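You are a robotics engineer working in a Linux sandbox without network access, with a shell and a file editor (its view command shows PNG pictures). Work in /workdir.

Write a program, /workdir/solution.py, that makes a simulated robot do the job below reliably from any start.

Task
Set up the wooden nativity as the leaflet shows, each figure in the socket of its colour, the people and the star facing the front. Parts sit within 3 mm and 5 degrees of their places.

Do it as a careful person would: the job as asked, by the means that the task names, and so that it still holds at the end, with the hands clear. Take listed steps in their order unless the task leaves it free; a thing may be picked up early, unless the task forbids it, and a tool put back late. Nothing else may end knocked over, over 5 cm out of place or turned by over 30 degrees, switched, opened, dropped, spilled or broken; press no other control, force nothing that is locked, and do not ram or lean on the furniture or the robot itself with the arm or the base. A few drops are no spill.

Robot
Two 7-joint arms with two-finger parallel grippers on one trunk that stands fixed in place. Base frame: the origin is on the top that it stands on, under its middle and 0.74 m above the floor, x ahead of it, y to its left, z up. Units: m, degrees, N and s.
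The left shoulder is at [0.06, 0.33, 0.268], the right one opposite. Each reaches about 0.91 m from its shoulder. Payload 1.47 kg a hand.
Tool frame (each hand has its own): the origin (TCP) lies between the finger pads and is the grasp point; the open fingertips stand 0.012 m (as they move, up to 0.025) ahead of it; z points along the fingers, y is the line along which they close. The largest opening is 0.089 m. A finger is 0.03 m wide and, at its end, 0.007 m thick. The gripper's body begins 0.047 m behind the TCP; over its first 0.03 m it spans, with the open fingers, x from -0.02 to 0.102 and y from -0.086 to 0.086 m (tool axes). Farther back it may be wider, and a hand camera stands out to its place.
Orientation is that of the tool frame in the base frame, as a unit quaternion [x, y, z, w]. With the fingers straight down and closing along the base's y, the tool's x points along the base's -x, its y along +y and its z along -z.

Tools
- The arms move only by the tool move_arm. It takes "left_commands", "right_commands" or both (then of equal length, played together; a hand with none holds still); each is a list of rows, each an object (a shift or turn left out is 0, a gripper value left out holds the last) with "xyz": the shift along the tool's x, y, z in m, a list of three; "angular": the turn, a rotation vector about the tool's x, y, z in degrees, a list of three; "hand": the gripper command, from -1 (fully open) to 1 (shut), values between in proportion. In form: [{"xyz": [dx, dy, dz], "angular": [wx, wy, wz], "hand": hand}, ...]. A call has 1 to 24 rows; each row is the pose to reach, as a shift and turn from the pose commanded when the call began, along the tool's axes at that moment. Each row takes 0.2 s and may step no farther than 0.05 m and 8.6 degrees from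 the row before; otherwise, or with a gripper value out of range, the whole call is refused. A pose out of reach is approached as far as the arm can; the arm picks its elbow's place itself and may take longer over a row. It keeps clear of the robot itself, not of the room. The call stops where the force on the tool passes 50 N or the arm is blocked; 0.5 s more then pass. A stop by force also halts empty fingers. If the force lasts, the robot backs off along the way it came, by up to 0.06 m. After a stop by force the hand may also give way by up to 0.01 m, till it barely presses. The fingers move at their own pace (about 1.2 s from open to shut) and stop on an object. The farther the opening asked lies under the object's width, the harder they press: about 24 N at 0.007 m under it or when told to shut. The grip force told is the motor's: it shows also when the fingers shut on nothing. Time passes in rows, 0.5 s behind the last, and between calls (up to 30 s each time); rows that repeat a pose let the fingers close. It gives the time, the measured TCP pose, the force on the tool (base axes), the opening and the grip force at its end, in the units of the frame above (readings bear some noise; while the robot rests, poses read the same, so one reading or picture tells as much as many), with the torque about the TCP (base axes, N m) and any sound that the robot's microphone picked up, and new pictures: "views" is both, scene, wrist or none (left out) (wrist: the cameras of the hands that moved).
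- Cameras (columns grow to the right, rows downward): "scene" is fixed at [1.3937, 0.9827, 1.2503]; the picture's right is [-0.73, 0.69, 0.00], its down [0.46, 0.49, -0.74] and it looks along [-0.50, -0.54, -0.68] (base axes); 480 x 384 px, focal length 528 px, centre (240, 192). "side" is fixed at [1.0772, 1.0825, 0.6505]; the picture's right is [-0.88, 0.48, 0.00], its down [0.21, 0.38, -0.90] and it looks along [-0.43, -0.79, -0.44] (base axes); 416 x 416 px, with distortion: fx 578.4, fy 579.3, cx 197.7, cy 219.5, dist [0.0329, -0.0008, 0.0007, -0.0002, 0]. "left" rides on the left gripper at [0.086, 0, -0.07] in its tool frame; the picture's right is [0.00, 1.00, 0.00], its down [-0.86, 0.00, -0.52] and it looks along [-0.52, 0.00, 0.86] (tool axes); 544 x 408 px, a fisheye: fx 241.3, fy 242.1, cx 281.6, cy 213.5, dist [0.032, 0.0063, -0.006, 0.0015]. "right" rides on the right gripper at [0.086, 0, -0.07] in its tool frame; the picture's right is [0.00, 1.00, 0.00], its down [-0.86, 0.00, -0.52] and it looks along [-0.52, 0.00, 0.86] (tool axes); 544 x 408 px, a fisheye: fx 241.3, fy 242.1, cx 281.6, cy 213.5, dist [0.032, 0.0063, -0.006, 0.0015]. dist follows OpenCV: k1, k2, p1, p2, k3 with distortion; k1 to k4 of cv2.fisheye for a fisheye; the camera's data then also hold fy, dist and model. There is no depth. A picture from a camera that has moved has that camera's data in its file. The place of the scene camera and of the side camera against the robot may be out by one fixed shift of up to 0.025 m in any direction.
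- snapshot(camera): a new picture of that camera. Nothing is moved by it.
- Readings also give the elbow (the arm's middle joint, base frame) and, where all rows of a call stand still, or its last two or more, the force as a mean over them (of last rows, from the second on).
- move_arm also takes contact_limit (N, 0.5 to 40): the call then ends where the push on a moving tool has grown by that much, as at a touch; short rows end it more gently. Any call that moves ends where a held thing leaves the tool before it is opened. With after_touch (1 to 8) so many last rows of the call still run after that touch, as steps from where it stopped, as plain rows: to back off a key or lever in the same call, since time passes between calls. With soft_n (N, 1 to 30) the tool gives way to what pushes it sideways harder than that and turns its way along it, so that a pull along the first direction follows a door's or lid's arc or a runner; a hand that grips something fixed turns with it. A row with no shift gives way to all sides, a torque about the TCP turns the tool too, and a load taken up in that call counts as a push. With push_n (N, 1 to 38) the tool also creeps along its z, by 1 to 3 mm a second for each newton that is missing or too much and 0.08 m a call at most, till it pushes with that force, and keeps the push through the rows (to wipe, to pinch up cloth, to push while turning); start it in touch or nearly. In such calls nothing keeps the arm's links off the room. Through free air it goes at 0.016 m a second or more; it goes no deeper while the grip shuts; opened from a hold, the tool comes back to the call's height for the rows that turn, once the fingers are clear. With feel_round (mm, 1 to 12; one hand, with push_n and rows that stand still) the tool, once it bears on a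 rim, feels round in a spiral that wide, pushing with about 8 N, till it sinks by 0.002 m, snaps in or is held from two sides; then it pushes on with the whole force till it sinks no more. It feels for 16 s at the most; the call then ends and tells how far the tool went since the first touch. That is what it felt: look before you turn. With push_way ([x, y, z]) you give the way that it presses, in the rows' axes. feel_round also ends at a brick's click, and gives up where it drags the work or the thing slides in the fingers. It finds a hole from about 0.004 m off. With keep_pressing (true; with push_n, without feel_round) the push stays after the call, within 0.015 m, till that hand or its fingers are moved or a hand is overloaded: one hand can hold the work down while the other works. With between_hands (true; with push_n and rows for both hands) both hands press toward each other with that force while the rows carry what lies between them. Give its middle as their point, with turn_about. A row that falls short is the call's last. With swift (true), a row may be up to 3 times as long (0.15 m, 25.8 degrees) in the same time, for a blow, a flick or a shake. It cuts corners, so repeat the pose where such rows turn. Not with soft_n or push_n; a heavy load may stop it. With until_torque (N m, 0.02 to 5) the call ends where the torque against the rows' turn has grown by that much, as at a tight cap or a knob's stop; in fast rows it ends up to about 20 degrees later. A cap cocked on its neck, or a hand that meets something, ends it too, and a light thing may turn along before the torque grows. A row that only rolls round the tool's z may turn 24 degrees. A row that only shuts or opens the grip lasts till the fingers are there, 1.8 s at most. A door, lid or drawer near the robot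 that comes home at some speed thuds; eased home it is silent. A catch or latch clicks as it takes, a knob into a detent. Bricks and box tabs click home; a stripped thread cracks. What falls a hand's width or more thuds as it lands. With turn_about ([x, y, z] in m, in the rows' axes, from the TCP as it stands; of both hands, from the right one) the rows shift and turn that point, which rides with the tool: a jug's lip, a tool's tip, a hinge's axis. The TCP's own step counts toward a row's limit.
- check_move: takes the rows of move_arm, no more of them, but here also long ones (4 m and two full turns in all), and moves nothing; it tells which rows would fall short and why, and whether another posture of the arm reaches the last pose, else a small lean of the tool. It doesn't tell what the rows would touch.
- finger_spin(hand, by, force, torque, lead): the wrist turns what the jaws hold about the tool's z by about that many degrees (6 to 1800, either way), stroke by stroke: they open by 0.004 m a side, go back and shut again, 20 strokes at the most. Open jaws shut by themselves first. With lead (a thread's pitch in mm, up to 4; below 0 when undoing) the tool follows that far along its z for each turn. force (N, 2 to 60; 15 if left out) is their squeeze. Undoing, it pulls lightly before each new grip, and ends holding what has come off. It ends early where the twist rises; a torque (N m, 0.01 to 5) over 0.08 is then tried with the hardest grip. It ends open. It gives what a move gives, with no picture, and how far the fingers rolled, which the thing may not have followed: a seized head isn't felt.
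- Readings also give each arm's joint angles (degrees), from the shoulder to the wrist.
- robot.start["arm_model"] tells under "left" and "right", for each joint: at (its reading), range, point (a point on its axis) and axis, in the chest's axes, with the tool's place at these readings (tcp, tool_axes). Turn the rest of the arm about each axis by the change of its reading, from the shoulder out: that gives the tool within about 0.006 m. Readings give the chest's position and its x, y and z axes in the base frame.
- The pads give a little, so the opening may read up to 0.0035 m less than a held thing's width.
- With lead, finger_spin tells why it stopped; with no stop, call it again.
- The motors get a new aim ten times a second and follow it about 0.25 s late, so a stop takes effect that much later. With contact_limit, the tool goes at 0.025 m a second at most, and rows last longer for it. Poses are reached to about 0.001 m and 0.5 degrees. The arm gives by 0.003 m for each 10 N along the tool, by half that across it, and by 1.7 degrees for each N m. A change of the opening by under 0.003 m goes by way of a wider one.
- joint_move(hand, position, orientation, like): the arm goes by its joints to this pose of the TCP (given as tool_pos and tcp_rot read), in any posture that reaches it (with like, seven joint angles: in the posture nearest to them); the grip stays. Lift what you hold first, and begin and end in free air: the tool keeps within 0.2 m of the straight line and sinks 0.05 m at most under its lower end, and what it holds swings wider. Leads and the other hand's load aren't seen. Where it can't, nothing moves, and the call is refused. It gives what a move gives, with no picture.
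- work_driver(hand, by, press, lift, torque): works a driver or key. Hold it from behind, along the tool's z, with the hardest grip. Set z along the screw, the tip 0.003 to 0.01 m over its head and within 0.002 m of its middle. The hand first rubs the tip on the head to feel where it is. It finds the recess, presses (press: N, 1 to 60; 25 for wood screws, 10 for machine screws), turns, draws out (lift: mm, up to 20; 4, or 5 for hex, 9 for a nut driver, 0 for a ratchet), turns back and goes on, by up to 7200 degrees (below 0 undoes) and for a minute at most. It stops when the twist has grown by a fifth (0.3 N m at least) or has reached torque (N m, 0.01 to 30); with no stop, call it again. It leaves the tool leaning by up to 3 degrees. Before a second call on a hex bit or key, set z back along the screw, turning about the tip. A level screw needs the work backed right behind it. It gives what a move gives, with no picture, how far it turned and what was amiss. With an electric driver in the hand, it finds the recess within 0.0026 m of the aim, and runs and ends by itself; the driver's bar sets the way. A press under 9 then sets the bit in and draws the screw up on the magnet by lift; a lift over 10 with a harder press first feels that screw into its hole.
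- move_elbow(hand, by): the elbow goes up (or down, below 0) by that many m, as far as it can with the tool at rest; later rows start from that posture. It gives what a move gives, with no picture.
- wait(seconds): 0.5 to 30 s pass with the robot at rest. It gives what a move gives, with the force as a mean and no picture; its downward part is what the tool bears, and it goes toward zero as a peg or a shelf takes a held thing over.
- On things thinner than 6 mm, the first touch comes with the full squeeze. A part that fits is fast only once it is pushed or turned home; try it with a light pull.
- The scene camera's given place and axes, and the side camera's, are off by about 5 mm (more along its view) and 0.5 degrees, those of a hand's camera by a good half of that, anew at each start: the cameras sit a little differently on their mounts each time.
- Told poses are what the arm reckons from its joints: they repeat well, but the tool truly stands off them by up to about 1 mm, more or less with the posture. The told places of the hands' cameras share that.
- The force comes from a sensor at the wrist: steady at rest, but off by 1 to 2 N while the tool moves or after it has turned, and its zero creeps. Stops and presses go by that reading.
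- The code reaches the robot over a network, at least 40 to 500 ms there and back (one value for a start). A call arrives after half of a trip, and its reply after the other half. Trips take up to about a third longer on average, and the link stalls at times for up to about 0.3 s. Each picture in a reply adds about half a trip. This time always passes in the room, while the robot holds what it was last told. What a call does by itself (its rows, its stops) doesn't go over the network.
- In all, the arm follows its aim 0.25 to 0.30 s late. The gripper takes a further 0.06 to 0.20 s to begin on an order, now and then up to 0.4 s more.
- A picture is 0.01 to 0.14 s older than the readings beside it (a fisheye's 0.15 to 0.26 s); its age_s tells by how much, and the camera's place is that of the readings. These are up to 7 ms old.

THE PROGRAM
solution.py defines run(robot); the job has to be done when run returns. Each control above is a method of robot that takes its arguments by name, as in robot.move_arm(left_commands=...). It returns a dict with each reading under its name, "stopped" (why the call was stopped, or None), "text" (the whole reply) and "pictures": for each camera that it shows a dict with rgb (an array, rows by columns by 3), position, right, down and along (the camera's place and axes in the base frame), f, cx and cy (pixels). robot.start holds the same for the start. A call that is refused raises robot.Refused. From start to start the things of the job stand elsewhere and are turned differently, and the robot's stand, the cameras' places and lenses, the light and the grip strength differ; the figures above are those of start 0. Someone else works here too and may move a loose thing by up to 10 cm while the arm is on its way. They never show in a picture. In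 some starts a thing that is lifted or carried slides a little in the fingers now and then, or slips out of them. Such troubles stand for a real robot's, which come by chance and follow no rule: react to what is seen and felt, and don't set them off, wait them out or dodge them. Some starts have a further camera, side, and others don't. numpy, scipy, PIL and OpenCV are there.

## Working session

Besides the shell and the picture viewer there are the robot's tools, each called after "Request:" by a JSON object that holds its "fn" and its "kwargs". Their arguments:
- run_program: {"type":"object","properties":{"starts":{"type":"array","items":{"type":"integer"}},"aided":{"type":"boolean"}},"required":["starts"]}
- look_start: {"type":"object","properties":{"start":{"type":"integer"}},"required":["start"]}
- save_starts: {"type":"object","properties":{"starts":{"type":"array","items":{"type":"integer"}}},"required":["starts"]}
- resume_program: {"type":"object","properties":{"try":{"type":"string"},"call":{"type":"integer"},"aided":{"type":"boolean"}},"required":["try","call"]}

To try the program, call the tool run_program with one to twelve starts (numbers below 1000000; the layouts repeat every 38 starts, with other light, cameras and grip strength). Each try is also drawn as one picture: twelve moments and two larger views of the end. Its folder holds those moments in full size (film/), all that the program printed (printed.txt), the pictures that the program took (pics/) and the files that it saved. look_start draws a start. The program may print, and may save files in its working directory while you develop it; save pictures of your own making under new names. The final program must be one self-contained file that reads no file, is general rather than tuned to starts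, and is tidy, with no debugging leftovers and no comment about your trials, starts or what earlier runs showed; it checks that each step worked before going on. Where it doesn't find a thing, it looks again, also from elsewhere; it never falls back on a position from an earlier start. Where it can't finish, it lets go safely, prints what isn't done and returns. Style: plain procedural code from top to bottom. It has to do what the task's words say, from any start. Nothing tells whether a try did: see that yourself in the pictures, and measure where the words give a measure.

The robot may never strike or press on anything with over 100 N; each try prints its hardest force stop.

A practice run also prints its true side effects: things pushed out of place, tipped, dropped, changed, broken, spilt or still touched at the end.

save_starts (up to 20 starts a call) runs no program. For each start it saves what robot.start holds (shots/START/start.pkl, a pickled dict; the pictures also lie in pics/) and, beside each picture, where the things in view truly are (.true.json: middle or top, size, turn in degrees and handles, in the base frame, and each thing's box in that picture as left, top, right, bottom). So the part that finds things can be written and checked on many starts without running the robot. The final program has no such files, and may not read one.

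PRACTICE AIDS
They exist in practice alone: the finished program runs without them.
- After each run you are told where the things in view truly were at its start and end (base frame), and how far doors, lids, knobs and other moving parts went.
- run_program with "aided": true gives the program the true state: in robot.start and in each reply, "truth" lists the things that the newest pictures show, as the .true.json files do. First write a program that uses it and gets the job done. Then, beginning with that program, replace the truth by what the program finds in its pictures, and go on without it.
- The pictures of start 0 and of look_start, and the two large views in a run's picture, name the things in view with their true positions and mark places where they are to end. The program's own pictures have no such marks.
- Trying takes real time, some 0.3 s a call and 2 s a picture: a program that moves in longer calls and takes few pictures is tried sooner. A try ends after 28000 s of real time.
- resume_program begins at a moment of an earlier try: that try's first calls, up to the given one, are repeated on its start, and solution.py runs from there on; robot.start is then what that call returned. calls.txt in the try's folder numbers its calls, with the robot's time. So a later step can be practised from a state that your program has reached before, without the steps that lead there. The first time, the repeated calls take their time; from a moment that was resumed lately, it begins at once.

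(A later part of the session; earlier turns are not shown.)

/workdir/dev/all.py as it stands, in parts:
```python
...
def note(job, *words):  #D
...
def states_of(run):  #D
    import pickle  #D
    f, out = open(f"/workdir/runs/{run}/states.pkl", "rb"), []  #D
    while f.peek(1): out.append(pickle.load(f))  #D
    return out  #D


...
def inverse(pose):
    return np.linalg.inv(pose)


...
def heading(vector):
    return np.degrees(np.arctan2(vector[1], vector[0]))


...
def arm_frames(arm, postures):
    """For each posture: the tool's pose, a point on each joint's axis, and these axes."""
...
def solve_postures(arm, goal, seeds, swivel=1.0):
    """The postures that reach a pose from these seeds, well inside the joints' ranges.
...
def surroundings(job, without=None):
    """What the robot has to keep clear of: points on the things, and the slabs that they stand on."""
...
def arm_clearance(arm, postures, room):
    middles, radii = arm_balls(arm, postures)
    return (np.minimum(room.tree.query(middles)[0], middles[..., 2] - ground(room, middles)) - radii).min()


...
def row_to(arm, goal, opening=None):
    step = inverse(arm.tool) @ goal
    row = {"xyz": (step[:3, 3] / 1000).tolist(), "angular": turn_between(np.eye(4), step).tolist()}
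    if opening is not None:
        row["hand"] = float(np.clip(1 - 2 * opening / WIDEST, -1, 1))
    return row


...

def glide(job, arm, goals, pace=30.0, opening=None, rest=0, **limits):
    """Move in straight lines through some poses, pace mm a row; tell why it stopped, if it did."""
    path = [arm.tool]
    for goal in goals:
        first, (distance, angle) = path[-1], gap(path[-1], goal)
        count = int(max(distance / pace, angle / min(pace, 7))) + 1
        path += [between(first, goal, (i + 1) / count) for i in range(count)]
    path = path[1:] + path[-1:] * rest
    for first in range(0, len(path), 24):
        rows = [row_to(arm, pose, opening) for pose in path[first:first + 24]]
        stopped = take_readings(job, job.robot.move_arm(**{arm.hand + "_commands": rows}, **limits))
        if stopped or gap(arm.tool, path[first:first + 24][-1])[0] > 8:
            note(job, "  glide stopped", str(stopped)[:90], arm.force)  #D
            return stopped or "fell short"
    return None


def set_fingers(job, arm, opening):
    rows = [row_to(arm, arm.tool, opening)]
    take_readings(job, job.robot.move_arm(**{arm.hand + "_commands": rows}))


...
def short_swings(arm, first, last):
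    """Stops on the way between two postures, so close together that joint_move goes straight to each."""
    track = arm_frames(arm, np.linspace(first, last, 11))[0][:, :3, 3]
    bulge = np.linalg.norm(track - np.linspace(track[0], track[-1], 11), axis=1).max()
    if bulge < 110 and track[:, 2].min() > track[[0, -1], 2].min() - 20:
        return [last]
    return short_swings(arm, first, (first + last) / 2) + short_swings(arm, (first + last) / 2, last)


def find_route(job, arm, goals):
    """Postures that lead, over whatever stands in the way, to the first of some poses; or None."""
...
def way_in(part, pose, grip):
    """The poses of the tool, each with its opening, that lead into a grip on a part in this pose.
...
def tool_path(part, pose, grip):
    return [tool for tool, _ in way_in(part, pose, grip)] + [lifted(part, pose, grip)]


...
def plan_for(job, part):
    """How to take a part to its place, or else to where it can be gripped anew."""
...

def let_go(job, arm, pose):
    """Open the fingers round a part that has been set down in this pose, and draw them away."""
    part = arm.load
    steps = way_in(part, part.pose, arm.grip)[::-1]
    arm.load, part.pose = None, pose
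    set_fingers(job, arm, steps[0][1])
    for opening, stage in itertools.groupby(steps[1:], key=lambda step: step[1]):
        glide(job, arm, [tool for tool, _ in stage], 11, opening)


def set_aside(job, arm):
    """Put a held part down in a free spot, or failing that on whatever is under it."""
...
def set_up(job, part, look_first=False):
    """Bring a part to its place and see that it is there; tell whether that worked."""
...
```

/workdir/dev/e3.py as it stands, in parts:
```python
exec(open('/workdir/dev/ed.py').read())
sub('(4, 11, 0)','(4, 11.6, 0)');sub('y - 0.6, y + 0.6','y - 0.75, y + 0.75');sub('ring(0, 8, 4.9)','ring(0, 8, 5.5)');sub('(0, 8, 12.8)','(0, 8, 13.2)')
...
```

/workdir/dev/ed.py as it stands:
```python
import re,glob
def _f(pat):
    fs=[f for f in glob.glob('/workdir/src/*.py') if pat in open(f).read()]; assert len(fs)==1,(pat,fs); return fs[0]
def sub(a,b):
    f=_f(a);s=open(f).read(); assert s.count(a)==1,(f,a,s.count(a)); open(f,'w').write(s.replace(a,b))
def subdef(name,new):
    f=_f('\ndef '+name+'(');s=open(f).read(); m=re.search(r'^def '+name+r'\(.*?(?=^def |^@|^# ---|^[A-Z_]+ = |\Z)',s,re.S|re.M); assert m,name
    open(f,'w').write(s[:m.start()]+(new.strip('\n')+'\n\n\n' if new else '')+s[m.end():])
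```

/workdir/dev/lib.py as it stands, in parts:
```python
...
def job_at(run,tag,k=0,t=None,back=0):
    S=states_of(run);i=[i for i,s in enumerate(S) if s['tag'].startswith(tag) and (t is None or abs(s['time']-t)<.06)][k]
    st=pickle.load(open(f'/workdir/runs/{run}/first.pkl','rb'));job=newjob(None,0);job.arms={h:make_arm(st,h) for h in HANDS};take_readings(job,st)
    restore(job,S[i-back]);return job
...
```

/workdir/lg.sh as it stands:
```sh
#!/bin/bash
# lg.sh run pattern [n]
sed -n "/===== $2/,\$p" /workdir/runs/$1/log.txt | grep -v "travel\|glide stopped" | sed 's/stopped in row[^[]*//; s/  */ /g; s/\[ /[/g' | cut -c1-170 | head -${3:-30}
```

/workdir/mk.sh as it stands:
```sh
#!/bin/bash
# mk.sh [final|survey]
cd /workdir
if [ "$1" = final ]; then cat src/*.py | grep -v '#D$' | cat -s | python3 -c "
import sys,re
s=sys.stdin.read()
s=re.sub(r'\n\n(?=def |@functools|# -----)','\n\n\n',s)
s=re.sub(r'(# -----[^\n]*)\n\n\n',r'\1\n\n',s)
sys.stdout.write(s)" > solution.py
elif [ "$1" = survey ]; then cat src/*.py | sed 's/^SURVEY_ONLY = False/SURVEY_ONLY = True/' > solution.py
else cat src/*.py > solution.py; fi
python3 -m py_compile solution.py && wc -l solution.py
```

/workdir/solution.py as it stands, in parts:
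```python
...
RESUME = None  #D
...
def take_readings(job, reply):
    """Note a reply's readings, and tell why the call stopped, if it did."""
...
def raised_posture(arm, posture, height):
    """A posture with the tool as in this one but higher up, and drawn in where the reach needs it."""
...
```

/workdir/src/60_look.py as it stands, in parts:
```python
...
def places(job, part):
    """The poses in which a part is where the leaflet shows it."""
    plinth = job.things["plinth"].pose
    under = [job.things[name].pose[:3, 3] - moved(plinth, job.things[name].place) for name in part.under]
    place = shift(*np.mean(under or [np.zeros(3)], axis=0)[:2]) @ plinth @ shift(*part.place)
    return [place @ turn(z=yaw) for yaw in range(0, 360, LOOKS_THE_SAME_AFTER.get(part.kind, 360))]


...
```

```bash
cd /workdir && ./lg.sh 020_start67 "roof 0" 75 | cut -c1-200; grep -B2 -A2 -i "refus" runs/020_start67/calls.txt | cut -c1-300 | head; tail -3 runs/020_start67/calls.txt | cut -c1-300
```

```text
 593.4 ===== roof 0
 596.7 see roof [-1.25 0.31 -0. ] [-0. -0. -1.04] sup 0.53 311 plain 35.07 rival 0.4
 596.7 off roof 253.2 94.42
 596.7 plan right final 6 [-98. 55.68 3. ] [-0. -1. 0.] [-1. 0. -0.] 429 24.684359 [0. 2.15]
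 605.8 see roof [0.56 -0.85 0. ] [-0. -0. 0.79] sup 0.84 156 plain 5.17 rival 0.73
 610.7 TROUBLE roof the fingers met something
 610.7 ===== roof 1
 617.0 see roof [1.67 -0.46 -0. ] [-0. -0. 2.89] sup 0.53 317 plain 35.23 rival 0.57
 617.0 off roof 255.0 91.52
 617.0 plan right final 6 [-98. 55.68 3. ] [-0. -1. 0.] [-1. 0. -0.] 477 24.625204 [0. 2.15]
 626.4 see roof [1.93 -0.73 -0. ] [0. -0. 0.06] sup 0.81 158 plain 5.56 rival 0.75
 632.5 shut 13.6 -1.02 0.49 [-1.2 -1.7 6. ]
 634.7 scoop 6.1 [-0.3 -0.3 -0.9]
 637.0 lifted 6.1 [-0.2 -0.1 -0.9]
 640.3 TROUBLE roof it found no way there; nothing moved
 640.3 ===== roof 2
 681.2 free [668.03 -260.34 18.3 ] 23.71 0.72 60083.58 | standing 0.27 19769.2
 681.2 search roof [668.03 -260.34 18.3 ] 89.79 23.71 sup 0.72 779.5 col 2.41 plain 45.98
 681.2 off roof 279.02 95.99
 681.2 plan right VIA0 6 [-70. 55.68 3. ] [-0. -1. 0.] [-1. 0. -0.] 113 19.024807 [0. 0.]
 692.1 see roof [-0.18 0.09 0. ] [-0.07 -0.02 0.09] sup 0.58 197 plain 15.17 rival 0.53
 697.8 shut 15.2 0.02 -0.25 [-0.2 0.2 5.5]
 699.8 scoop 6.4 [0.1 0.2 2.8]
 702.2 lifted 6.1 [-0.3 0. -1. ]
 711.8 truth [-0.81 -0.29 0.01] 19 19.13 105.0 104.77
 717.2 plinth [0. 0. 0. 0. 0. 0.] 0.0 0
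 717.2 held [1.09 0. -0.16 -0. -0.29 0.02] 0.53 228 | slid [1.85 1.24 -1.34] [0.06 0.23 0.01] 0.62 1
 725.2 truth [0.37 1.06 0.71] 19 19.05 105.0 105.11
 730.6 plinth [0. 0. 0. 0. 0. 0.] 0.0 0
 730.6 held [-0.09 0.03 -0.01 -0.01 -0.08 -0.01] 0.61 229 | slid [0.41 0.64 0.02] [-0.11 0.01 -0.03] 0.63 1
 733.1 insert 0 [-0.09 -3.64 17.93] [-5.12 18.47 0.09] [-0.1 0.1 -0.2]
 739.8 ===== roof 3
 743.8 see roof [-0.92 -0.37 -0. ] [0. -0. 178.94] sup 0.15 310 plain 5.5 rival 0.17
 753.5 free [667.88 -252.09 18.73] 23.56 0.68 57737.49 | standing 0.25 19047.55
 753.5 search roof [667.88 -252.09 18.73] 89.75 23.56 sup 0.68 786.5 col 2.44 plain 43.26
 753.5 off roof 271.85 95.91
 753.5 plan right VIA0 6 [-84. 55.68 3. ] [-0. -1. 0.] [-1. 0. -0.] 148 19.699476 [0. 0.]
 764.2 see roof [-0.57 0.25 -0.02] [-0.4 0.5 0.19] sup 0.59 177 plain 10.37 rival 0.53
 770.3 shut 16.0 -0.89 0.7 [-1.1 1. 5.4]
 772.3 scoop 6.4 [0.3 0.4 2.3]
 774.5 lifted 6.1 [0. 0.6 -1.1]
 782.4 truth [1.27 -0.75 -0.39] 19 19.23 104.0 104.99
 787.8 plinth [-0.85 -1.13 -0.37 0.02 0.08 -0.54] 0.64 16
 787.8 held [2.07 -0.04 -0.1 0.01 0.24 0.04] 0.45 230 | slid [3.21 1.49 -2.09] [0.04 1.09 -0.03] 0.61 1
 795.8 truth [0.82 2.93 1.41] 19 18.91 105.0 104.95
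 801.3 plinth [0. 0. 0. 0. 0. 0.] 0.0 0
 801.3 held [0.09 -0.03 0.02 0.01 -0. 0.01] 0.59 229 | slid [-0.81 -1.73 0.01] [-0.1 -0.16 -0.07] 0.63 1
 804.0 insert 0 [0.36 -3.66 17.49] [-5.34 18.25 0.05] [0.2 -0.4 -0.7]
 811.7 ===== roof 4
 815.7 see roof [1.32 -0.94 0. ] [-0. 0. 178.23] sup 0.12 313 plain 8.23 rival 0.13
 825.1 free [636.86 -239.81 27.53] 0.69 0.61 50454.89 | standing 0.59 47781.41
 825.1 search roof [636.86 -239.98 28. ] 117.43 0.0 sup 0.59 835.9 col 2.03 plain 57.77
 831.5 see roof [-0.9 0.3 -0. ] [0. -0. 0.09] sup 0.46 345 plain 36.27 rival 0.4
 831.5 off roof 245.62 65.99
 831.5 plan right final 6 [-98. 55.68 3. ] [-0. -1. 0.] [-1. 0. -0.] 364 24.516457 [0. 2.15]
 838.0 see roof [0.83 0.26 -0. ] [-0. 0. -0.07] sup 0.77 171 plain 2.8 rival 0.73
 844.3 shut 10.9 0.55 0.82 [0.9 -0.2 4.8]
 847.3 scoop 6.1 [-0.3 0. -0.5]
 849.8 lifted 6.1 [-0.3 0.2 -0.6]
 856.5 truth [0.29 -2.31 0.24] 0 0.23 -176.0 -176.76
 859.6 plinth [-2.15 -0.27 -0.23 -0.01 0.06 0.22] 0.8 193
 859.6 held [0.06 0.01 -0.37 -0. -1.15 -0.03] 0.55 309 | slid [-0.66 1.38 -2.39] [0.13 -0.44 0.09] 0.76 1
 863.8 truth [0.46 0.66 0.55] 0 0.28 -176.0 -175.84
 866.1 plinth [0.94 -2.13 -0.56 -0.03 -0.06 0.01] 0.83 171
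 866.1 held [1.45 -0.03 -0.49 -0. -0.49 0.01] 0.57 310 | slid [1.12 -1.21 -1.66] [-0.06 0.07 -0.3 ] 0.74 1
 871.3 insert 0 [-0.22 0.51 0.48] [0.18 0.18 -0.13] [-0.4 0.2 -0.3]
 875.0 ===== roof 5
 879.8 plinth [0.56 3.85 0.74 0.22 -0.07 0.05] 0.78 279
 879.8 see roof [-0.46 -1.9 0.3 ] [2.02 -0.24 0.09] sup 0.61 302 plain 5.92 rival 0.54
 879.8 off roof 1.98 2.04
 879.8 ===== gable 0
 883.2 see gable [-0.82 -0.56 -0. ] [-0. 0. -0.32] sup 0.73 437 plain 56.05 rival 0.51
 883.2 off gable 500.25 169.14
 883.2 plan right final 14 [-0. -0. 40.97] [0. 0. -1.] [-1. 0. 0.] 2 4.546341 [0. 0.]
 887.2 see gable [-0.54 0.93 -0. ] [0. 0. -179.63] sup 0.61 310 plain 0.0 rival 0.66
665 1163.7 s joint_move
666 1163.8 s snapshot
667 1167.0 s joint_move
```

```bash
cd /workdir && grep -B6 -A3 "TROUBLE roof it found" runs/020_start46/log.txt runs/020_start67/log.txt -h | grep -v "see\|shut\|scoop" | cut -c1-200; sed -n '/ 849.8/,/ 856.5/p' runs/020_start67/log.txt | cut -c1-200; cat > /tmp/r.py <<'EOF'
exec(open('/workdir/dev/lib.py').read())
for r,t in (('020_start46',630.6),('020_start67',637.0),('020_start67',849.8)):
    job=job_at(r,'lifted',t=t);arm=job.arms['right'];p=arm.load
    goals=tool_path(p,places(job,p)[0],arm.grip)[::-1]
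    route=find_route(job,arm,goals);print(r,t,arm.joints,arm.tool[:3,3],job.spare)
    for s in route: T=arm_frames(arm,s)[0][0];print('   ',s.round(),T[:3,3],T[:3,2])
print(arm.limits)
EOF
timeout 100 python3 /tmp/r.py
```

```text
 617.7   travel right [ 530. -455.   93.] [-26.  23.  -0. 155. -23. -52.  91.] 1 1.0 8
 630.6   lifted 5.9 [ 0.1  0.2 -1. ]
 630.6   travel right [ 556. -455.  350.] [-35. -12.   3. 148. -51. -36. 125.] 5 3.4 4
 634.0   TROUBLE roof it found no way there; nothing moved
 634.0 ===== roof 1
 634.9   travel right [ 488. -600.  218.] [-25.  -8.  -1. 146.  48.  -1.  28.] 2 3.9 8
 638.8   travel right [ 499. -514.  167.] [-22.  -6.  -0. 145.  97.  16. -20.] 0 1.9 8
--
 699.5   travel right [ 607. -441.  110.] [ -7.  15.   0. 132.  39.   3.  48.] 3 9.3 8
 720.9   lifted 5.9 [ 0.1  0.4 -1.1]
 720.9   travel right [ 633. -442.  280.] [-64.  -2.  56. 130.  48.   5.  41.] 3 2.2 8
 723.1   TROUBLE roof it found no way there; nothing moved
 723.1 ===== roof 2
 740.6   glide stopped stopped in row 24 (right hand): the force on the tool changed by as much as was asked; the [ 0.4  0.4 -0.4]
 748.0   travel right [ 648. -473.  161.] [-20.  30.  -0.  88.  22.  64.  77.] 1 1.8 8
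--
 624.3   travel right [ 548. -356.   93.] [ -8.  23.   0. 156. -10. -53.  90.] 1 1.2 8
 637.0   lifted 6.1 [-0.2 -0.1 -0.9]
 637.0   travel right [ 577. -355.  350.] [-16. -14.   3. 151. -29. -32. 111.] 2 3.3 4
 640.3   TROUBLE roof it found no way there; nothing moved
 640.3 ===== roof 2
 664.7   glide stopped stopped in row 5 (right hand): the force on the tool changed by as much as was asked; the  [0.7 0.1 0.2]
 671.0   travel right [ 614. -352.  163.] [ -9.  20.  -0. 103.  23.  59.  75.] 0 2.4 8
 849.8   lifted 6.1 [-0.3  0.2 -0.6]
 849.8   travel right [ 639. -349.  150.] [-11.  16.  -2. 131. 125.  48. -61.] 0 1.1 2
 850.9   travel right [651. -72. 149.] [  1.  53.  -0.  84.  88.  92. -47.] 2 2.5 2
 853.4   travel left [569. -10. 258.] [34. 28. -0. 74.  0. 78. 68.] 1 3.1 8
 856.5   truth [ 0.29 -2.31  0.24] 0 0.23 -176.0 -176.76
020_start46 630.6 [-26.6  38.3   3.  148.3 -19.3 -76.4  85.9] [ 556.6 -454.4  106.8] 4.0
    [-35. -12.   3. 148. -51. -36. 125.] [ 556.5  -454.58  350.  ] [ 0.94 -0.06 -0.33]
    [-21.  16.   1. 109.  16.  36.  50.] [ 643.03 -517.71  200.05] [ 0.38  0.04 -0.92]
    [ -7.  44.  -0.  70.  82. 108. -24.] [ 655.78 -148.77  349.99] [-0.21  0.98  0.  ]
    [ -7.  62.  -0.  67.  78. 105. -41.] [ 655.84 -148.78  148.96] [-0.21  0.98  0.  ]
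020_start67 637.0 [ -9.8  38.4   2.6 148.1  -9.  -77.1  87.2] [ 577.5 -355.1  107. ] 4.0
    [-16. -14.   3. 151. -29. -32. 111.] [ 577.36 -355.34  350.02] [ 0.94  0.03 -0.33]
    [ -8.  10.   1. 119.  30.  30.  41.] [ 640.49 -364.72  199.14] [ 0.43  0.21 -0.88]
    [  1.  33.  -0.  86.  89.  92. -29.] [649.9  -72.35 350.  ] [-0.06  1.    0.  ]
    [  1.  53.  -0.  85.  88.  92. -47.] [649.92 -72.35 148.91] [-0.06  1.    0.  ]
020_start67 849.8 [-11.5  22.1  -1.7 129.8 128.3  51.5 -66.7] [ 639.  -349.   107.5] 2.3416511519824006
    [-11.  16.  -2. 131. 125.  48. -61.] [ 639.05 -348.96  150.  ] [ 0.84  0.43 -0.33]
    [  1.  53.  -0.  84.  88.  92. -47.] [651.46 -71.93 148.91] [-0.06  1.    0.  ]
[[-175. -116. -175.   -3. -175.  -95. -175.]
 [ 175.  118.  175.  181.  175.  178.  175.]]
```

```bash
cd /workdir && cat rs.py; grep -n " 63[0-9]\.[0-9] s" runs/020_start46/calls.txt; cat > /tmp/r.py <<'EOF'
exec(open('/workdir/dev/lib.py').read())
S=states_of('020_start46');print([(i,s['time'],s['tag'][:20]) for i,s in enumerate(S) if 628<s['time']<635])
for r,t in (('020_start46',611.7),('020_start67',617.0)):
    job=job_at(r,'plan right',t=t);arm=job.arms['right'];p=job.things['roof'];q=plan_for(job,p)
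    goals=tool_path(p,p.pose,q.grip);room=surroundings(job,p)
    swing = heading(goals[0][:3, 3] - arm.points[0]) * np.sign(arm.axes[0, 2])
    seeds = [(swing, 20, swivel, 95, wrist, 65, 0) for swivel in (0, -30, 30, -60, 60) for wrist in (0, -90, 90,150)]
    for po in solve_postures(arm,goals[0],seeds,swivel=.05):
        path=[po]
        for g in goals[1:]: path+=list(solve_postures(arm,g,path[-1]))
        print(po.round(),len(path),path[-1].round(),round(arm_clearance(arm,path,room)))
EOF
timeout 100 python3 /tmp/r.py
```

```text
#!/usr/bin/env python3
# rs.py RUN "===== part 0" [only,names]: builds solution.py to resume there, prints the call number
import sys,pickle,subprocess,re
run,tag=sys.argv[1:3]
f=open(f'/workdir/runs/{run}/states.pkl','rb');S=[]
while f.peek(1):S.append(pickle.load(f))
i=next(i for i,s in enumerate(S) if s['tag']=='===== '+tag)
calls=[(int(l.split()[0]),float(l.split()[1])) for l in open(f'/workdir/runs/{run}/calls.txt') if l.split()[0].isdigit() and 'snapshot' not in l]
n=[c for c,t in calls if t<=S[i]['time']+.06][-1]
subprocess.run('/workdir/mk.sh');s=open('/workdir/solution.py').read()
names=re.findall(r'^    \("([a-z ]+)", "',s,re.M);name=tag.rsplit(' ',1)[0]
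only=sys.argv[3].split(',') if len(sys.argv)>3 else names[names.index(name):]
s=s.replace('\nRESUME = None',f'\nRESUME = {(run,i)}').replace('\nONLY = None',f'\nONLY = {only}')
open('/workdir/solution.py','w').write(s);print('call',n)
340:340 630.6 s move_arm
341:341 634.0 s joint_move
342:342 634.9 s move_arm
343:343 638.8 s joint_move
[(372, 628.4, 'scoop 5.899999999999'), (373, 630.6, 'lifted 5.89999999999'), (374, 630.6, 'travel right [ 556. '), (375, 634.0, 'TROUBLE roof it foun'), (376, 634.0, '===== roof 1'), (377, 634.9, 'travel right [ 488. ')]
[-17.   7.  -0. 142. 154.  25. -74.] 8 [-18.  11.  -2. 147. 160.  50. -82.] 44
[-26.  23.  -0. 155. -23. -52.  91.] 8 [-25.  38.   1. 148. -20. -77.  87.] 19
[-17.   7.  -0. 142. 154.  25. -74.] 8 [-18.  11.  -2. 147. 160.  50. -82.] 44
[-17.   7.  -0. 142. 154.  25. -74.] 8 [-18.  11.  -2. 147. 160.  50. -82.] 44
[ 14.   8. -30. 143. 152.  27. -69.] 8 [ 13.  12. -32. 148. 160.  52. -76.] 55
[ 14.   8. -30. 143. 152.  27. -69.] 8 [ 14.  12. -32. 148. 160.  52. -76.] 55
[ 14.   8. -30. 143. 152.  27. -69.] 8 [ 13.  12. -32. 148. 160.  52. -76.] 55
[ 14.   8. -30. 143. 152.  27. -69.] 8 [ 13.  12. -32. 148. 160.  52. -76.] 55
[-47.   8.  30. 142. 157.  23. -80.] 8 [-49.  12.  28. 147. 160.  48. -88.] 50
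[-54.  26.  30. 156. -13. -49.  75.] 8 [-51.  42.  28. 149. -18. -72.  69.] 13
[-47.   8.  30. 142. 157.  23. -81.] 8 [-49.  12.  28. 147. 161.  48. -88.] 50
[-47.   8.  30. 142. 157.  23. -81.] 8 [-49.  12.  28. 147. 161.  48. -88.] 50
[ 38.  61. -71. 148. -37. -79. 146.] 7 [ 32.  67. -59. 144. -14. -91. 141.] -4
[ 35.  56. -68. 149. -37. -76. 141.] 7 [ 29.  63. -56. 144. -15. -90. 136.] 1
[ 45.  13. -60. 144. 149.  30. -59.] 8 [ 43.  21. -60. 149. 161.  56. -65.] 55
[ 45.  13. -60. 144. 149.  30. -59.] 8 [ 43.  21. -60. 149. 161.  56. -65.] 55
[-79.  15.  60. 141. 165.  20. -96.] 7 [ -79.   21.   57.  146.  162.   44. -100.] 55
[-79.  15.  60. 141. 165.  20. -97.] 7 [ -79.   21.   57.  146.  162.   44. -100.] 55
[-80.  15.  60. 141. 165.  20. -97.] 7 [ -79.   21.   57.  146.  162.   44. -100.] 55
[-80.  15.  60. 141. 165.  20. -97.] 7 [ -79.   21.   57.  146.  162.   44. -100.] 55
[ -4.   7.  -0. 141. 168.  23. -82.] 6 [ -4.  11.  -1. 147. 171.  49. -86.] 70
[ -8.  23.   0. 156. -10. -53.  90.] 8 [ -8.  38.   1. 148.  -9. -77.  88.] 19
[ -4.   7.  -0. 141. 168.  23. -82.] 6 [ -4.  11.  -1. 147. 171.  49. -86.] 70
[ -4.   7.   0. 141. 168.  23. -82.] 6 [ -4.  11.  -1. 147. 171.  49. -86.] 70
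[ 27.   8. -30. 142. 165.  24. -75.] 7 [ 28.  12. -31. 147. 171.  50. -80.] 64
[ 20.  26. -31. 155. -19. -55. 106.] 8 [ 18.  42. -27. 148. -10. -80. 107.] 21
[ 27.   8. -30. 142. 165.  24. -75.] 7 [ 27.  12. -31. 147. 171.  50. -80.] 64
[ 27.   8. -30. 142. 165.  24. -75.] 7 [ 27.  12. -31. 147. 171.  50. -80.] 64
[ 49.  48. -64. 152. -31. -66. 137.] 8 [ 43.  59. -54. 147.  -9. -84. 135.] 25
[ 47.  44. -62. 152. -30. -64. 133.] 8 [ 41.  57. -51. 147.  -9. -83. 131.] 29
[ 59.  14. -60. 143. 159.  27. -62.] 7 [ 59.  22. -60. 148. 170.  52. -67.] 64
[ 59.  14. -60. 143. 159.  27. -62.] 7 [ 59.  22. -60. 148. 170.  52. -67.] 64
```

```bash
cd /workdir && cat > dev/exp.sh <<'EOF'
#!/bin/bash
# exp.sh RUN STATE file : builds solution.py that restores a state and then runs file's experiment(job)
cd /workdir; ./mk.sh >/dev/null
sed -i "s/^RESUME = None/RESUME = ('$1', $2)/; s/^    if RESUME: globals()\[\"survey\"\].*/    return experiment(job)/" solution.py
cat $3 >> solution.py; python3 -m py_compile solution.py
EOF
chmod +x dev/exp.sh; cat > /tmp/x1.py <<'EOF'

def experiment(job):
    np.set_printoptions(precision=1, suppress=True, linewidth=200)
    arm=job.arms['right']
    def jm(q):
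        T=arm_frames(arm,q)[0][0];t=job.time
        try:
            r=job.robot.joint_move(hand='right',position=(T[:3,3]/1000).tolist(),like=list(map(float,q)),orientation=Rotation.from_matrix(T[:3,:3]).as_quat().tolist())
            take_readings(job,r);print('ok ',np.round(q),T[:3,3],arm.joints,round(job.time-t,1),r['stopped']);return True
        except job.robot.Refused as e: print('REF',np.round(q),T[:3,3],e);return False
    a=arm.joints.copy();b=np.array([-7,44,0,70,82,108,-24.]);m=(a+b)/2
    for h in (0,230,260,350):
        if jm(raised_posture(arm,m,h) if h else m): jm(a);break
    if jm(b): jm(a)
    for s in np.arange(1,9)/8:
        jm(a+s*(b-a))
EOF
dev/exp.sh 020_start46 374 /tmp/x1.py
```

```text
(no output)
```

Request:
{"fn": "resume_program", "kwargs": {"try": "020_start46", "call": 341, "aided": true}}

```text
start 46: the program ran to its end; ended at 645 s after 13 calls; force stops 0; side effects: wj roof is still touched; picture: runs/021_start46/film.png
truly, at the start (base frame, m): nativity plinth middle [0.54, -0.075, 0.01], turned -168.0 degrees; painted back wall middle [0.425, -0.35, 0.057], turned 87.0 degrees; little fence middle [0.472, -0.403, 0.036], turned 87.0 degrees; stable post middle [0.443, -0.461, 0.066], turned 87.0 degrees; little fence middle [0.478, -0.303, 0.036], turned 87.0 degrees; stable post middle [0.455, -0.242, 0.066], turned 87.0 degrees; straw roof middle [0.612, -0.361, 0.031], turned 87.0 degrees; flowered gable middle [0.33, -0.552, 0.027], turned 8.0 degrees; gilt star middle [0.53, -0.256, 0.03], turned 87.0 degrees; mother figure middle [0.513, 0.27, 0.042], turned 90.0 degrees; father figure middle [0.453, 0.345, 0.042], turned 90.0 degrees; angel figure middle [0.452, 0.195, 0.042],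 turned 90.0 degrees; red king figure middle [0.518, 0.354, 0.042], turned -160.0 degrees; green king figure middle [0.453, 0.27, 0.042], turned 90.0 degrees; purple king figure middle [0.513, 0.195, 0.042], turned 90.0 degrees; llama figure middle [0.573, 0.347, 0.044], turned 90.0 degrees
truly, at the end (base frame, m): nativity plinth middle [0.54, -0.075, 0.01], turned -168.0 degrees; painted back wall middle [0.556, -0.151, 0.057], turned -168.0 degrees; little fence middle [0.437, -0.177, 0.036], turned -168.0 degrees; stable post middle [0.612, -0.068, 0.066], turned 102.0 degrees; little fence middle [0.675, -0.127, 0.036], turned 12.0 degrees; stable post middle [0.472, -0.098, 0.066], turned 75.0 degrees; straw roof middle [0.545, -0.112, 0.346], turned -167.0 degrees; flowered gable middle [0.33, -0.552, 0.027], turned 8.0 degrees; gilt star middle [0.531, -0.256, 0.03], turned 87.0 degrees; mother figure middle [0.588, -0.106, 0.042], turned -168.0 degrees; father figure middle [0.508, -0.123, 0.042], turned -168.0 degrees; angel figure middle [0.452, 0.195, 0.042], turned 90.0 degrees; red king figure middle [0.518, 0.354, 0.042], turned -160.0 degrees; green king figure middle [0.453, 0.27, 0.042], turned 90.0 degrees; purple king figure middle [0.513, 0.195, 0.042], turned 90.0 degrees; llama figure middle [0.573, 0.346, 0.044], turned 90.0 degrees
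REF [-19.  16.  -1. 109.  16.  36.  50.] [ 641.6 -510.5  193.8] it found no way there; nothing moved
REF [-19.  14.  -1. 106.  15.  41.  52.] [ 641.6 -510.5  230. ] it found no way there; nothing moved
REF [-19.  12.  -1. 103.  13.  46.  53.] [ 641.6 -510.5  260. ] it found no way there; nothing moved
REF [-20.  10.  -1.  91.  11.  60.  56.] [ 641.6 -510.5  350. ] it found no way there; nothing moved
REF [ -7.  44.   0.  70.  82. 108. -24.] [ 654.  -145.2  342.5] it found no way there; nothing moved
ok  [-27.  -5.  -1. 139. -33. -18. 105.] [ 596.  -532.8  327.5] [-33.3  -4.7   3.7 138.  -36.2 -17.8 107.9] 1.9 None
ok  [-24.   2.  -1. 129. -17.   0.  87.] [ 616.2 -573.7  286.3] [-30.8   2.3   4.8 128.5 -19.8   0.2  89.2] 1.2 None
ok  [-22.   9.  -1. 119.  -0.  18.  68.] [ 628.7 -566.4  236.2] [-22.4   9.1  -0.2 118.8  -1.2  18.3  68.9] 1.2 None
ok  [-19.  16.  -1. 109.  16.  36.  50.] [ 641.6 -510.5  193.8] [-18.6  16.2  -1.  109.   16.5  36.3  49.5] 1.2 None
ok  [-16.  23.  -1.  99.  33.  54.  31.] [ 656.8 -417.4  177.4] [-16.1  22.7  -0.3  99.9  32.7  53.7  31.1] 2.0 None
ok  [-13.  30.  -0.  90.  49.  72.  13.] [ 669.2 -308.6  199.3] [-13.4  29.8   0.2  90.   49.   71.8  12.7] 1.1 None
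ok  [-10.  37.  -0.  80.  66.  90.  -6.] [ 670.6 -210.2  259.1] [-9.9 36.9 -0.3 80.  65.6 90.1 -6. ] 1.2 None
ok  [ -7.  44.   0.  70.  82. 108. -24.] [ 654.  -145.2  342.5] [ -7.1  43.8   0.   70.2  81.9 108.  -24. ] 1.2 None
```

```bash
cd /workdir && cat > /tmp/e2.py <<'EOF'
exec(open('/workdir/dev/ed.py').read())
subdef('let_go','''
def let_go(job, arm, pose):
    """Leave a part in this pose: the way into its grip, backwards."""
    part = arm.load
    tools, openings = zip(*way_in(part, pose, arm.grip))
    tools = arm.tool @ inverse(tools[-1]) @ tools[::-1]
    glide(job, arm, tools[1:-3], 3.5)
    arm.load, part.pose = None, pose
    set_fingers(job, arm, openings[0])
    glide(job, arm, tools[-3:], 11)
''')
subdef('travel','''
def swing(job, arm, posture, tool=None):
    """Go by the joints to a posture; where the robot refuses that, in two halves."""
    tool = arm_frames(arm, posture)[0][0] if tool is None else tool
    try:
        reply = job.robot.joint_move(hand=arm.hand, position=(tool[:3, 3] / 1000).tolist(), like=posture.tolist(),
                                     orientation=Rotation.from_matrix(tool[:3, :3]).as_quat().tolist())
    except job.robot.Refused:
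        note(job, "  refused", arm.hand, arm.joints, posture.round())  #D
        if abs(posture - arm.joints).max() < 20:
            raise
        swing(job, arm, (arm.joints + posture) / 2)
        return swing(job, arm, posture, tool)
    note(job, "  travel", arm.hand, tool[:3, 3].round(), posture.round(), round(abs(reply[arm.hand + "_joint angles"] - posture).max()), round(reply["time"] - job.time, 1), round(job.spare))  #D
    if take_readings(job, reply):
        raise RuntimeError(reply["stopped"])


def travel(job, arm, goals, route=None):
    """Go through free air to the first of some poses, in a posture that suits them all."""
    route = route or find_route(job, arm, goals)
    if route is None:
        raise RuntimeError("no way is free")
    arm.parked = False
    for stop in route[:-1]:
        if min(abs(stop - arm.joints).max(), abs(stop - route[-1]).max()) > 1:
            swing(job, arm, stop)
    swing(job, arm, route[-1], goals[0])
'''.replace('swing(','swing_to('))
sub('if bulge < 110 and','if bulge < 75 and')
sub('def glide(job, arm, goals, pace=30.0, opening=None, rest=0, **limits):','def glide(job, arm, goals, pace=30.0, **limits):')
sub('''    path = path[1:] + path[-1:] * rest
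    for first in range(0, len(path), 24):
        rows = [row_to(arm, pose, opening) for pose in path[first:first + 24]]''','''    for first in range(1, len(path), 24):
        rows = [row_to(arm, pose) for pose in path[first:first + 24]]''')
EOF
python3 /tmp/e2.py; grep -n "rest=\|opening=" src/*.py | grep -v '#D'; cat > /tmp/x1.py <<'EOF'

def experiment(job):
    np.set_printoptions(precision=1, suppress=True, linewidth=200)
    arm=job.arms['right'];p=arm.load
    def tr(): print([(t['centre'],t['yaw'],t.get('tilt')) for t in job.robot.snapshot(camera='scene')['truth'] if 'roof' in t['name']], p.pose[:3,3], heading(p.pose[:3,0]))
    g0=glide
    def g(job,arm,goals,*a,**k):
        r=g0(job,arm,goals,*a,**k);print('   glide',len(goals),arm.force,round(arm.opening,1),r);return r
    globals()['glide']=g
    set_aside(job,arm);tr()
    set_up(job,p);tr()
EOF
dev/exp.sh 020_start46 374 /tmp/x1.py
```

```text
src/50_arm.py:169:def row_to(arm, goal, opening=None):
```

Request:
{"fn": "resume_program", "kwargs": {"try": "020_start46", "call": 341, "aided": true}}

```text
start 46: the program ran to its end; ended at 751 s after 64 calls; force stops 0; side effects: none; picture: runs/022_start46/film.png
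truly, at the start (base frame, m): nativity plinth middle [0.54, -0.075, 0.01], turned -168.0 degrees; painted back wall middle [0.425, -0.35, 0.057], turned 87.0 degrees; little fence middle [0.472, -0.403, 0.036], turned 87.0 degrees; stable post middle [0.443, -0.461, 0.066], turned 87.0 degrees; little fence middle [0.478, -0.303, 0.036], turned 87.0 degrees; stable post middle [0.455, -0.242, 0.066], turned 87.0 degrees; straw roof middle [0.612, -0.361, 0.031], turned 87.0 degrees; flowered gable middle [0.33, -0.552, 0.027], turned 8.0 degrees; gilt star middle [0.53, -0.256, 0.03], turned 87.0 degrees; mother figure middle [0.513, 0.27, 0.042], turned 90.0 degrees; father figure middle [0.453, 0.345, 0.042], turned 90.0 degrees; angel figure middle [0.452, 0.195, 0.042], turned 90.0 degrees; red king figure middle [0.518, 0.354, 0.042], turned -160.0 degrees; green king figure middle [0.453, 0.27, 0.042], turned 90.0 degrees; purple king figure middle [0.513, 0.195, 0.042], turned 90.0 degrees; llama figure middle [0.573, 0.347, 0.044], turned 90.0 degrees
truly, at the end (base frame, m): nativity plinth middle [0.54, -0.075, 0.01], turned -168.0 degrees; painted back wall middle [0.556, -0.151, 0.057], turned -168.0 degrees; little fence middle [0.437, -0.177, 0.036], turned -168.0 degrees; stable post middle [0.612, -0.068, 0.066], turned 102.0 degrees; little fence middle [0.675, -0.127, 0.036], turned 12.0 degrees; stable post middle [0.472, -0.098, 0.066], turned 75.0 degrees; straw roof middle [0.549, -0.115, 0.109], turned -168.0 degrees; flowered gable middle [0.33, -0.552, 0.027], turned 8.0 degrees; gilt star middle [0.531, -0.256, 0.03], turned 87.0 degrees; mother figure middle [0.588, -0.106, 0.042], turned -168.0 degrees; father figure middle [0.508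, -0.123, 0.042], turned -168.0 degrees; angel figure middle [0.452, 0.195, 0.042], turned 90.0 degrees; red king figure middle [0.518, 0.354, 0.042], turned -160.0 degrees; green king figure middle [0.453, 0.27, 0.042], turned 90.0 degrees; purple king figure middle [0.513, 0.195, 0.042], turned 90.0 degrees; llama figure middle [0.573, 0.346, 0.044], turned 90.0 degrees
   glide 2 [-0.3  0.  -0.4] 5.9 None
   glide 2 [ 0.3 -0.1 -0.3] 5.9 None
   glide 3 [-1.5 -0.7  6.7] 10.8 None
   glide 3 [ 0.1 -0.4  0.3] 27.5 None
[([0.623, -0.363, 0.031], 91.0, 0)] [ 612.8 -362.6   28. ] 90.0
   glide 1 [-0.3 -0.1  0.3] 27.5 None
   glide 1 [-0.1  0.1  0.2] 27.5 None
   glide 3 [-0.3 -0.4  0. ] 27.5 None
   glide 3 [ 0.1 -0.7 -0.7] 5.9 None
   glide 1 [-0.2 -0.3 -0.8] 5.9 None
   glide 1 [-0.2 -0.5 -1.1] 5.9 None
   glide 2 [-0.1  0.  -0.6] 5.9 None
   glide 2 [ 0.  -0.3 -0.4] 5.9 None
   glide 0 [ 0.  -0.3 -0.4] 5.9 None
   glide 3 [-0.1 -0.1 -0.3] 12.7 None
[([0.549, -0.115, 0.109], -168.0, 0)] [ 551.7 -117.6  105.4] -168.3954766192048
```

```bash
cd /workdir && ./mk.sh && cat > dev/th.py <<'EOF'
import re,sys,glob,numpy as np
for d in sorted(glob.glob(f'/workdir/runs/{sys.argv[1]}*')):
    L=open(d+'/log.txt').read().splitlines();n=''
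    for i,l in enumerate(L):
        w=l.split()
        if len(w)>1 and w[1]=='=====': n=' '.join(w[2:])
        if len(w)>1 and w[1]=='truth':
            v=np.array(re.findall(r'\[([^\]]*)\]',l)[0].split(),float);r=l.split(']')[1].split();dy=(float(r[2])-float(r[3])+90)%180-90
            if np.abs(v).max()>2.5 or abs(float(r[0])-float(r[1]))>2.5 or (abs(dy)>3.5 and 'post' not in n):
                h=next(x for x in L[i:] if ' held ' in x or 'TROUBLE' in x)
                print(d[-2:],n,w[0],v.round(1),'tilt',r[0],r[1],'dyaw %.0f'%dy,'|',h.split(']',1)[-1][:90])
EOF
python3 dev/th.py 020
```

```text
2058 solution.py
46 wall 0 388.5 [2.  1.2 0.7] tilt 4 0.36 dyaw 0 |  0.54 107 | slid [-0.1   0.4   3.37] [0.03 4.33 0.1 ] 0.74 1
46 wall 0 396.2 [2.  1.3 0.4] tilt 4 0.56 dyaw 0 |  0.45 541 | slid [-0.07  0.26 -1.46] [0.01 3.8  0.04] 0.66 2
46 left fence 0 459.6 [0.9 1.1 1.2] tilt 3 0.23 dyaw 0 |  0.47 88 | slid [0.57 0.14 0.13] [-0.01  1.9   0.02] 0.55 1
46 left fence 0 466.5 [0.7 1.1 0.9] tilt 3 0.27 dyaw 0 |  0.51 221 | slid [ 2.16  0.12 -0.12] [-0.01  2.94  0.02] 0.59 2
46 green king 0 941.6 [-1.3 -0.8 -0.1] tilt 0 0.26 dyaw -8 |  0.77 139 | slid [-0.69 -0.08 -0.95] [-0.   -0.97 -0.  ] 0.78 1
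46 green king 0 945.0 [ 0.  -1.   0.1] tilt 0 0.41 dyaw -8 |  0.77 139 | slid [-0.44 -0.03 -0.99] [-0.   -1.14 -0.  ] 0.78 1
46 green king 3 1095.2 [ 0.2 -0.5 -0.4] tilt 0 0.11 dyaw -17 |  0.64 181 | slid [ 1.04  0.04 -0.15] [-0.    0.38  0.  ] 0.67 1
46 green king 3 1098.4 [-0.6  0.1 -0. ] tilt 1 0.41 dyaw -18 |  0.63 185 | slid [0.68 0.01 0.77] [0.   1.07 0.  ] 0.64 1
59 mother 0 241.0 [ 1.5  1.8 -0.6] tilt 0 0.11 dyaw 8 |  0.3 209 | slid [-1.33 -0.02  2.29] [-0.    0.27  0.  ] 0.32 1
59 mother 0 245.1 [-0.2  1.2 -1.4] tilt 0 0.23 dyaw 8 |  0.4 203 | slid [-0.34 -0.14  1.86] [-0.   -0.72  0.  ] 0.51 1
59 father 0 372.5 [ 0.1  2.3 -1.8] tilt 0 0.11 dyaw 8 |  0.47 183 | slid [-0.46 -0.15 -1.42] [-0.01 -1.62  0.  ] 0.48 1
59 father 0 376.6 [-0.1  0.5 -1.3] tilt 0 0.09 dyaw 8 |  0.35 178 | slid [ 0.2  -0.08 -2.85] [-0.01 -2.66  0.  ] 0.43 1
59 roof 0 762.7 [3.9 1.1 0.5] tilt 0 0.36 dyaw -0 |  0.7 338 | slid [ 3.28 -0.08  0.27] [-0.48  0.31 -0.38] 0.76 1
67 father 0 234.5 [-1.2 -0.8 -0.9] tilt 0 0.0 dyaw 7 |  0.73 136 | slid [-0.99  0.07 -0.6 ] [ 0.  -1.4  0. ] 0.72 1
67 father 0 238.0 [ 0.4  0.4 -1.5] tilt 0 0.23 dyaw 7 |  0.51 138 | slid [-0.69  0.08 -0.92] [ 0. -1.  0.] 0.52 1
67 wall 0 419.0 [-0.2  0.4 -4.4] tilt 0 0.11 dyaw 0 |  0.46 103 | slid [ 0.59 -0.37  0.84] [-0.03  0.88 -0.1 ] 0.48 1
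67 wall 0 422.3 [-0.7 -0.  -4.7] tilt 0 0.39 dyaw 0 |  0.37 103 | slid [ 1.51 -0.06 -3.52] [-0.01  0.22 -0.02] 0.43 1
67 roof 3 795.8 [0.8 2.9 1.4] tilt 19 18.91 dyaw 0 |  0.59 229 | slid [-0.81 -1.73  0.01] [-0.1  -0.16 -0.07] 0.63 1
```

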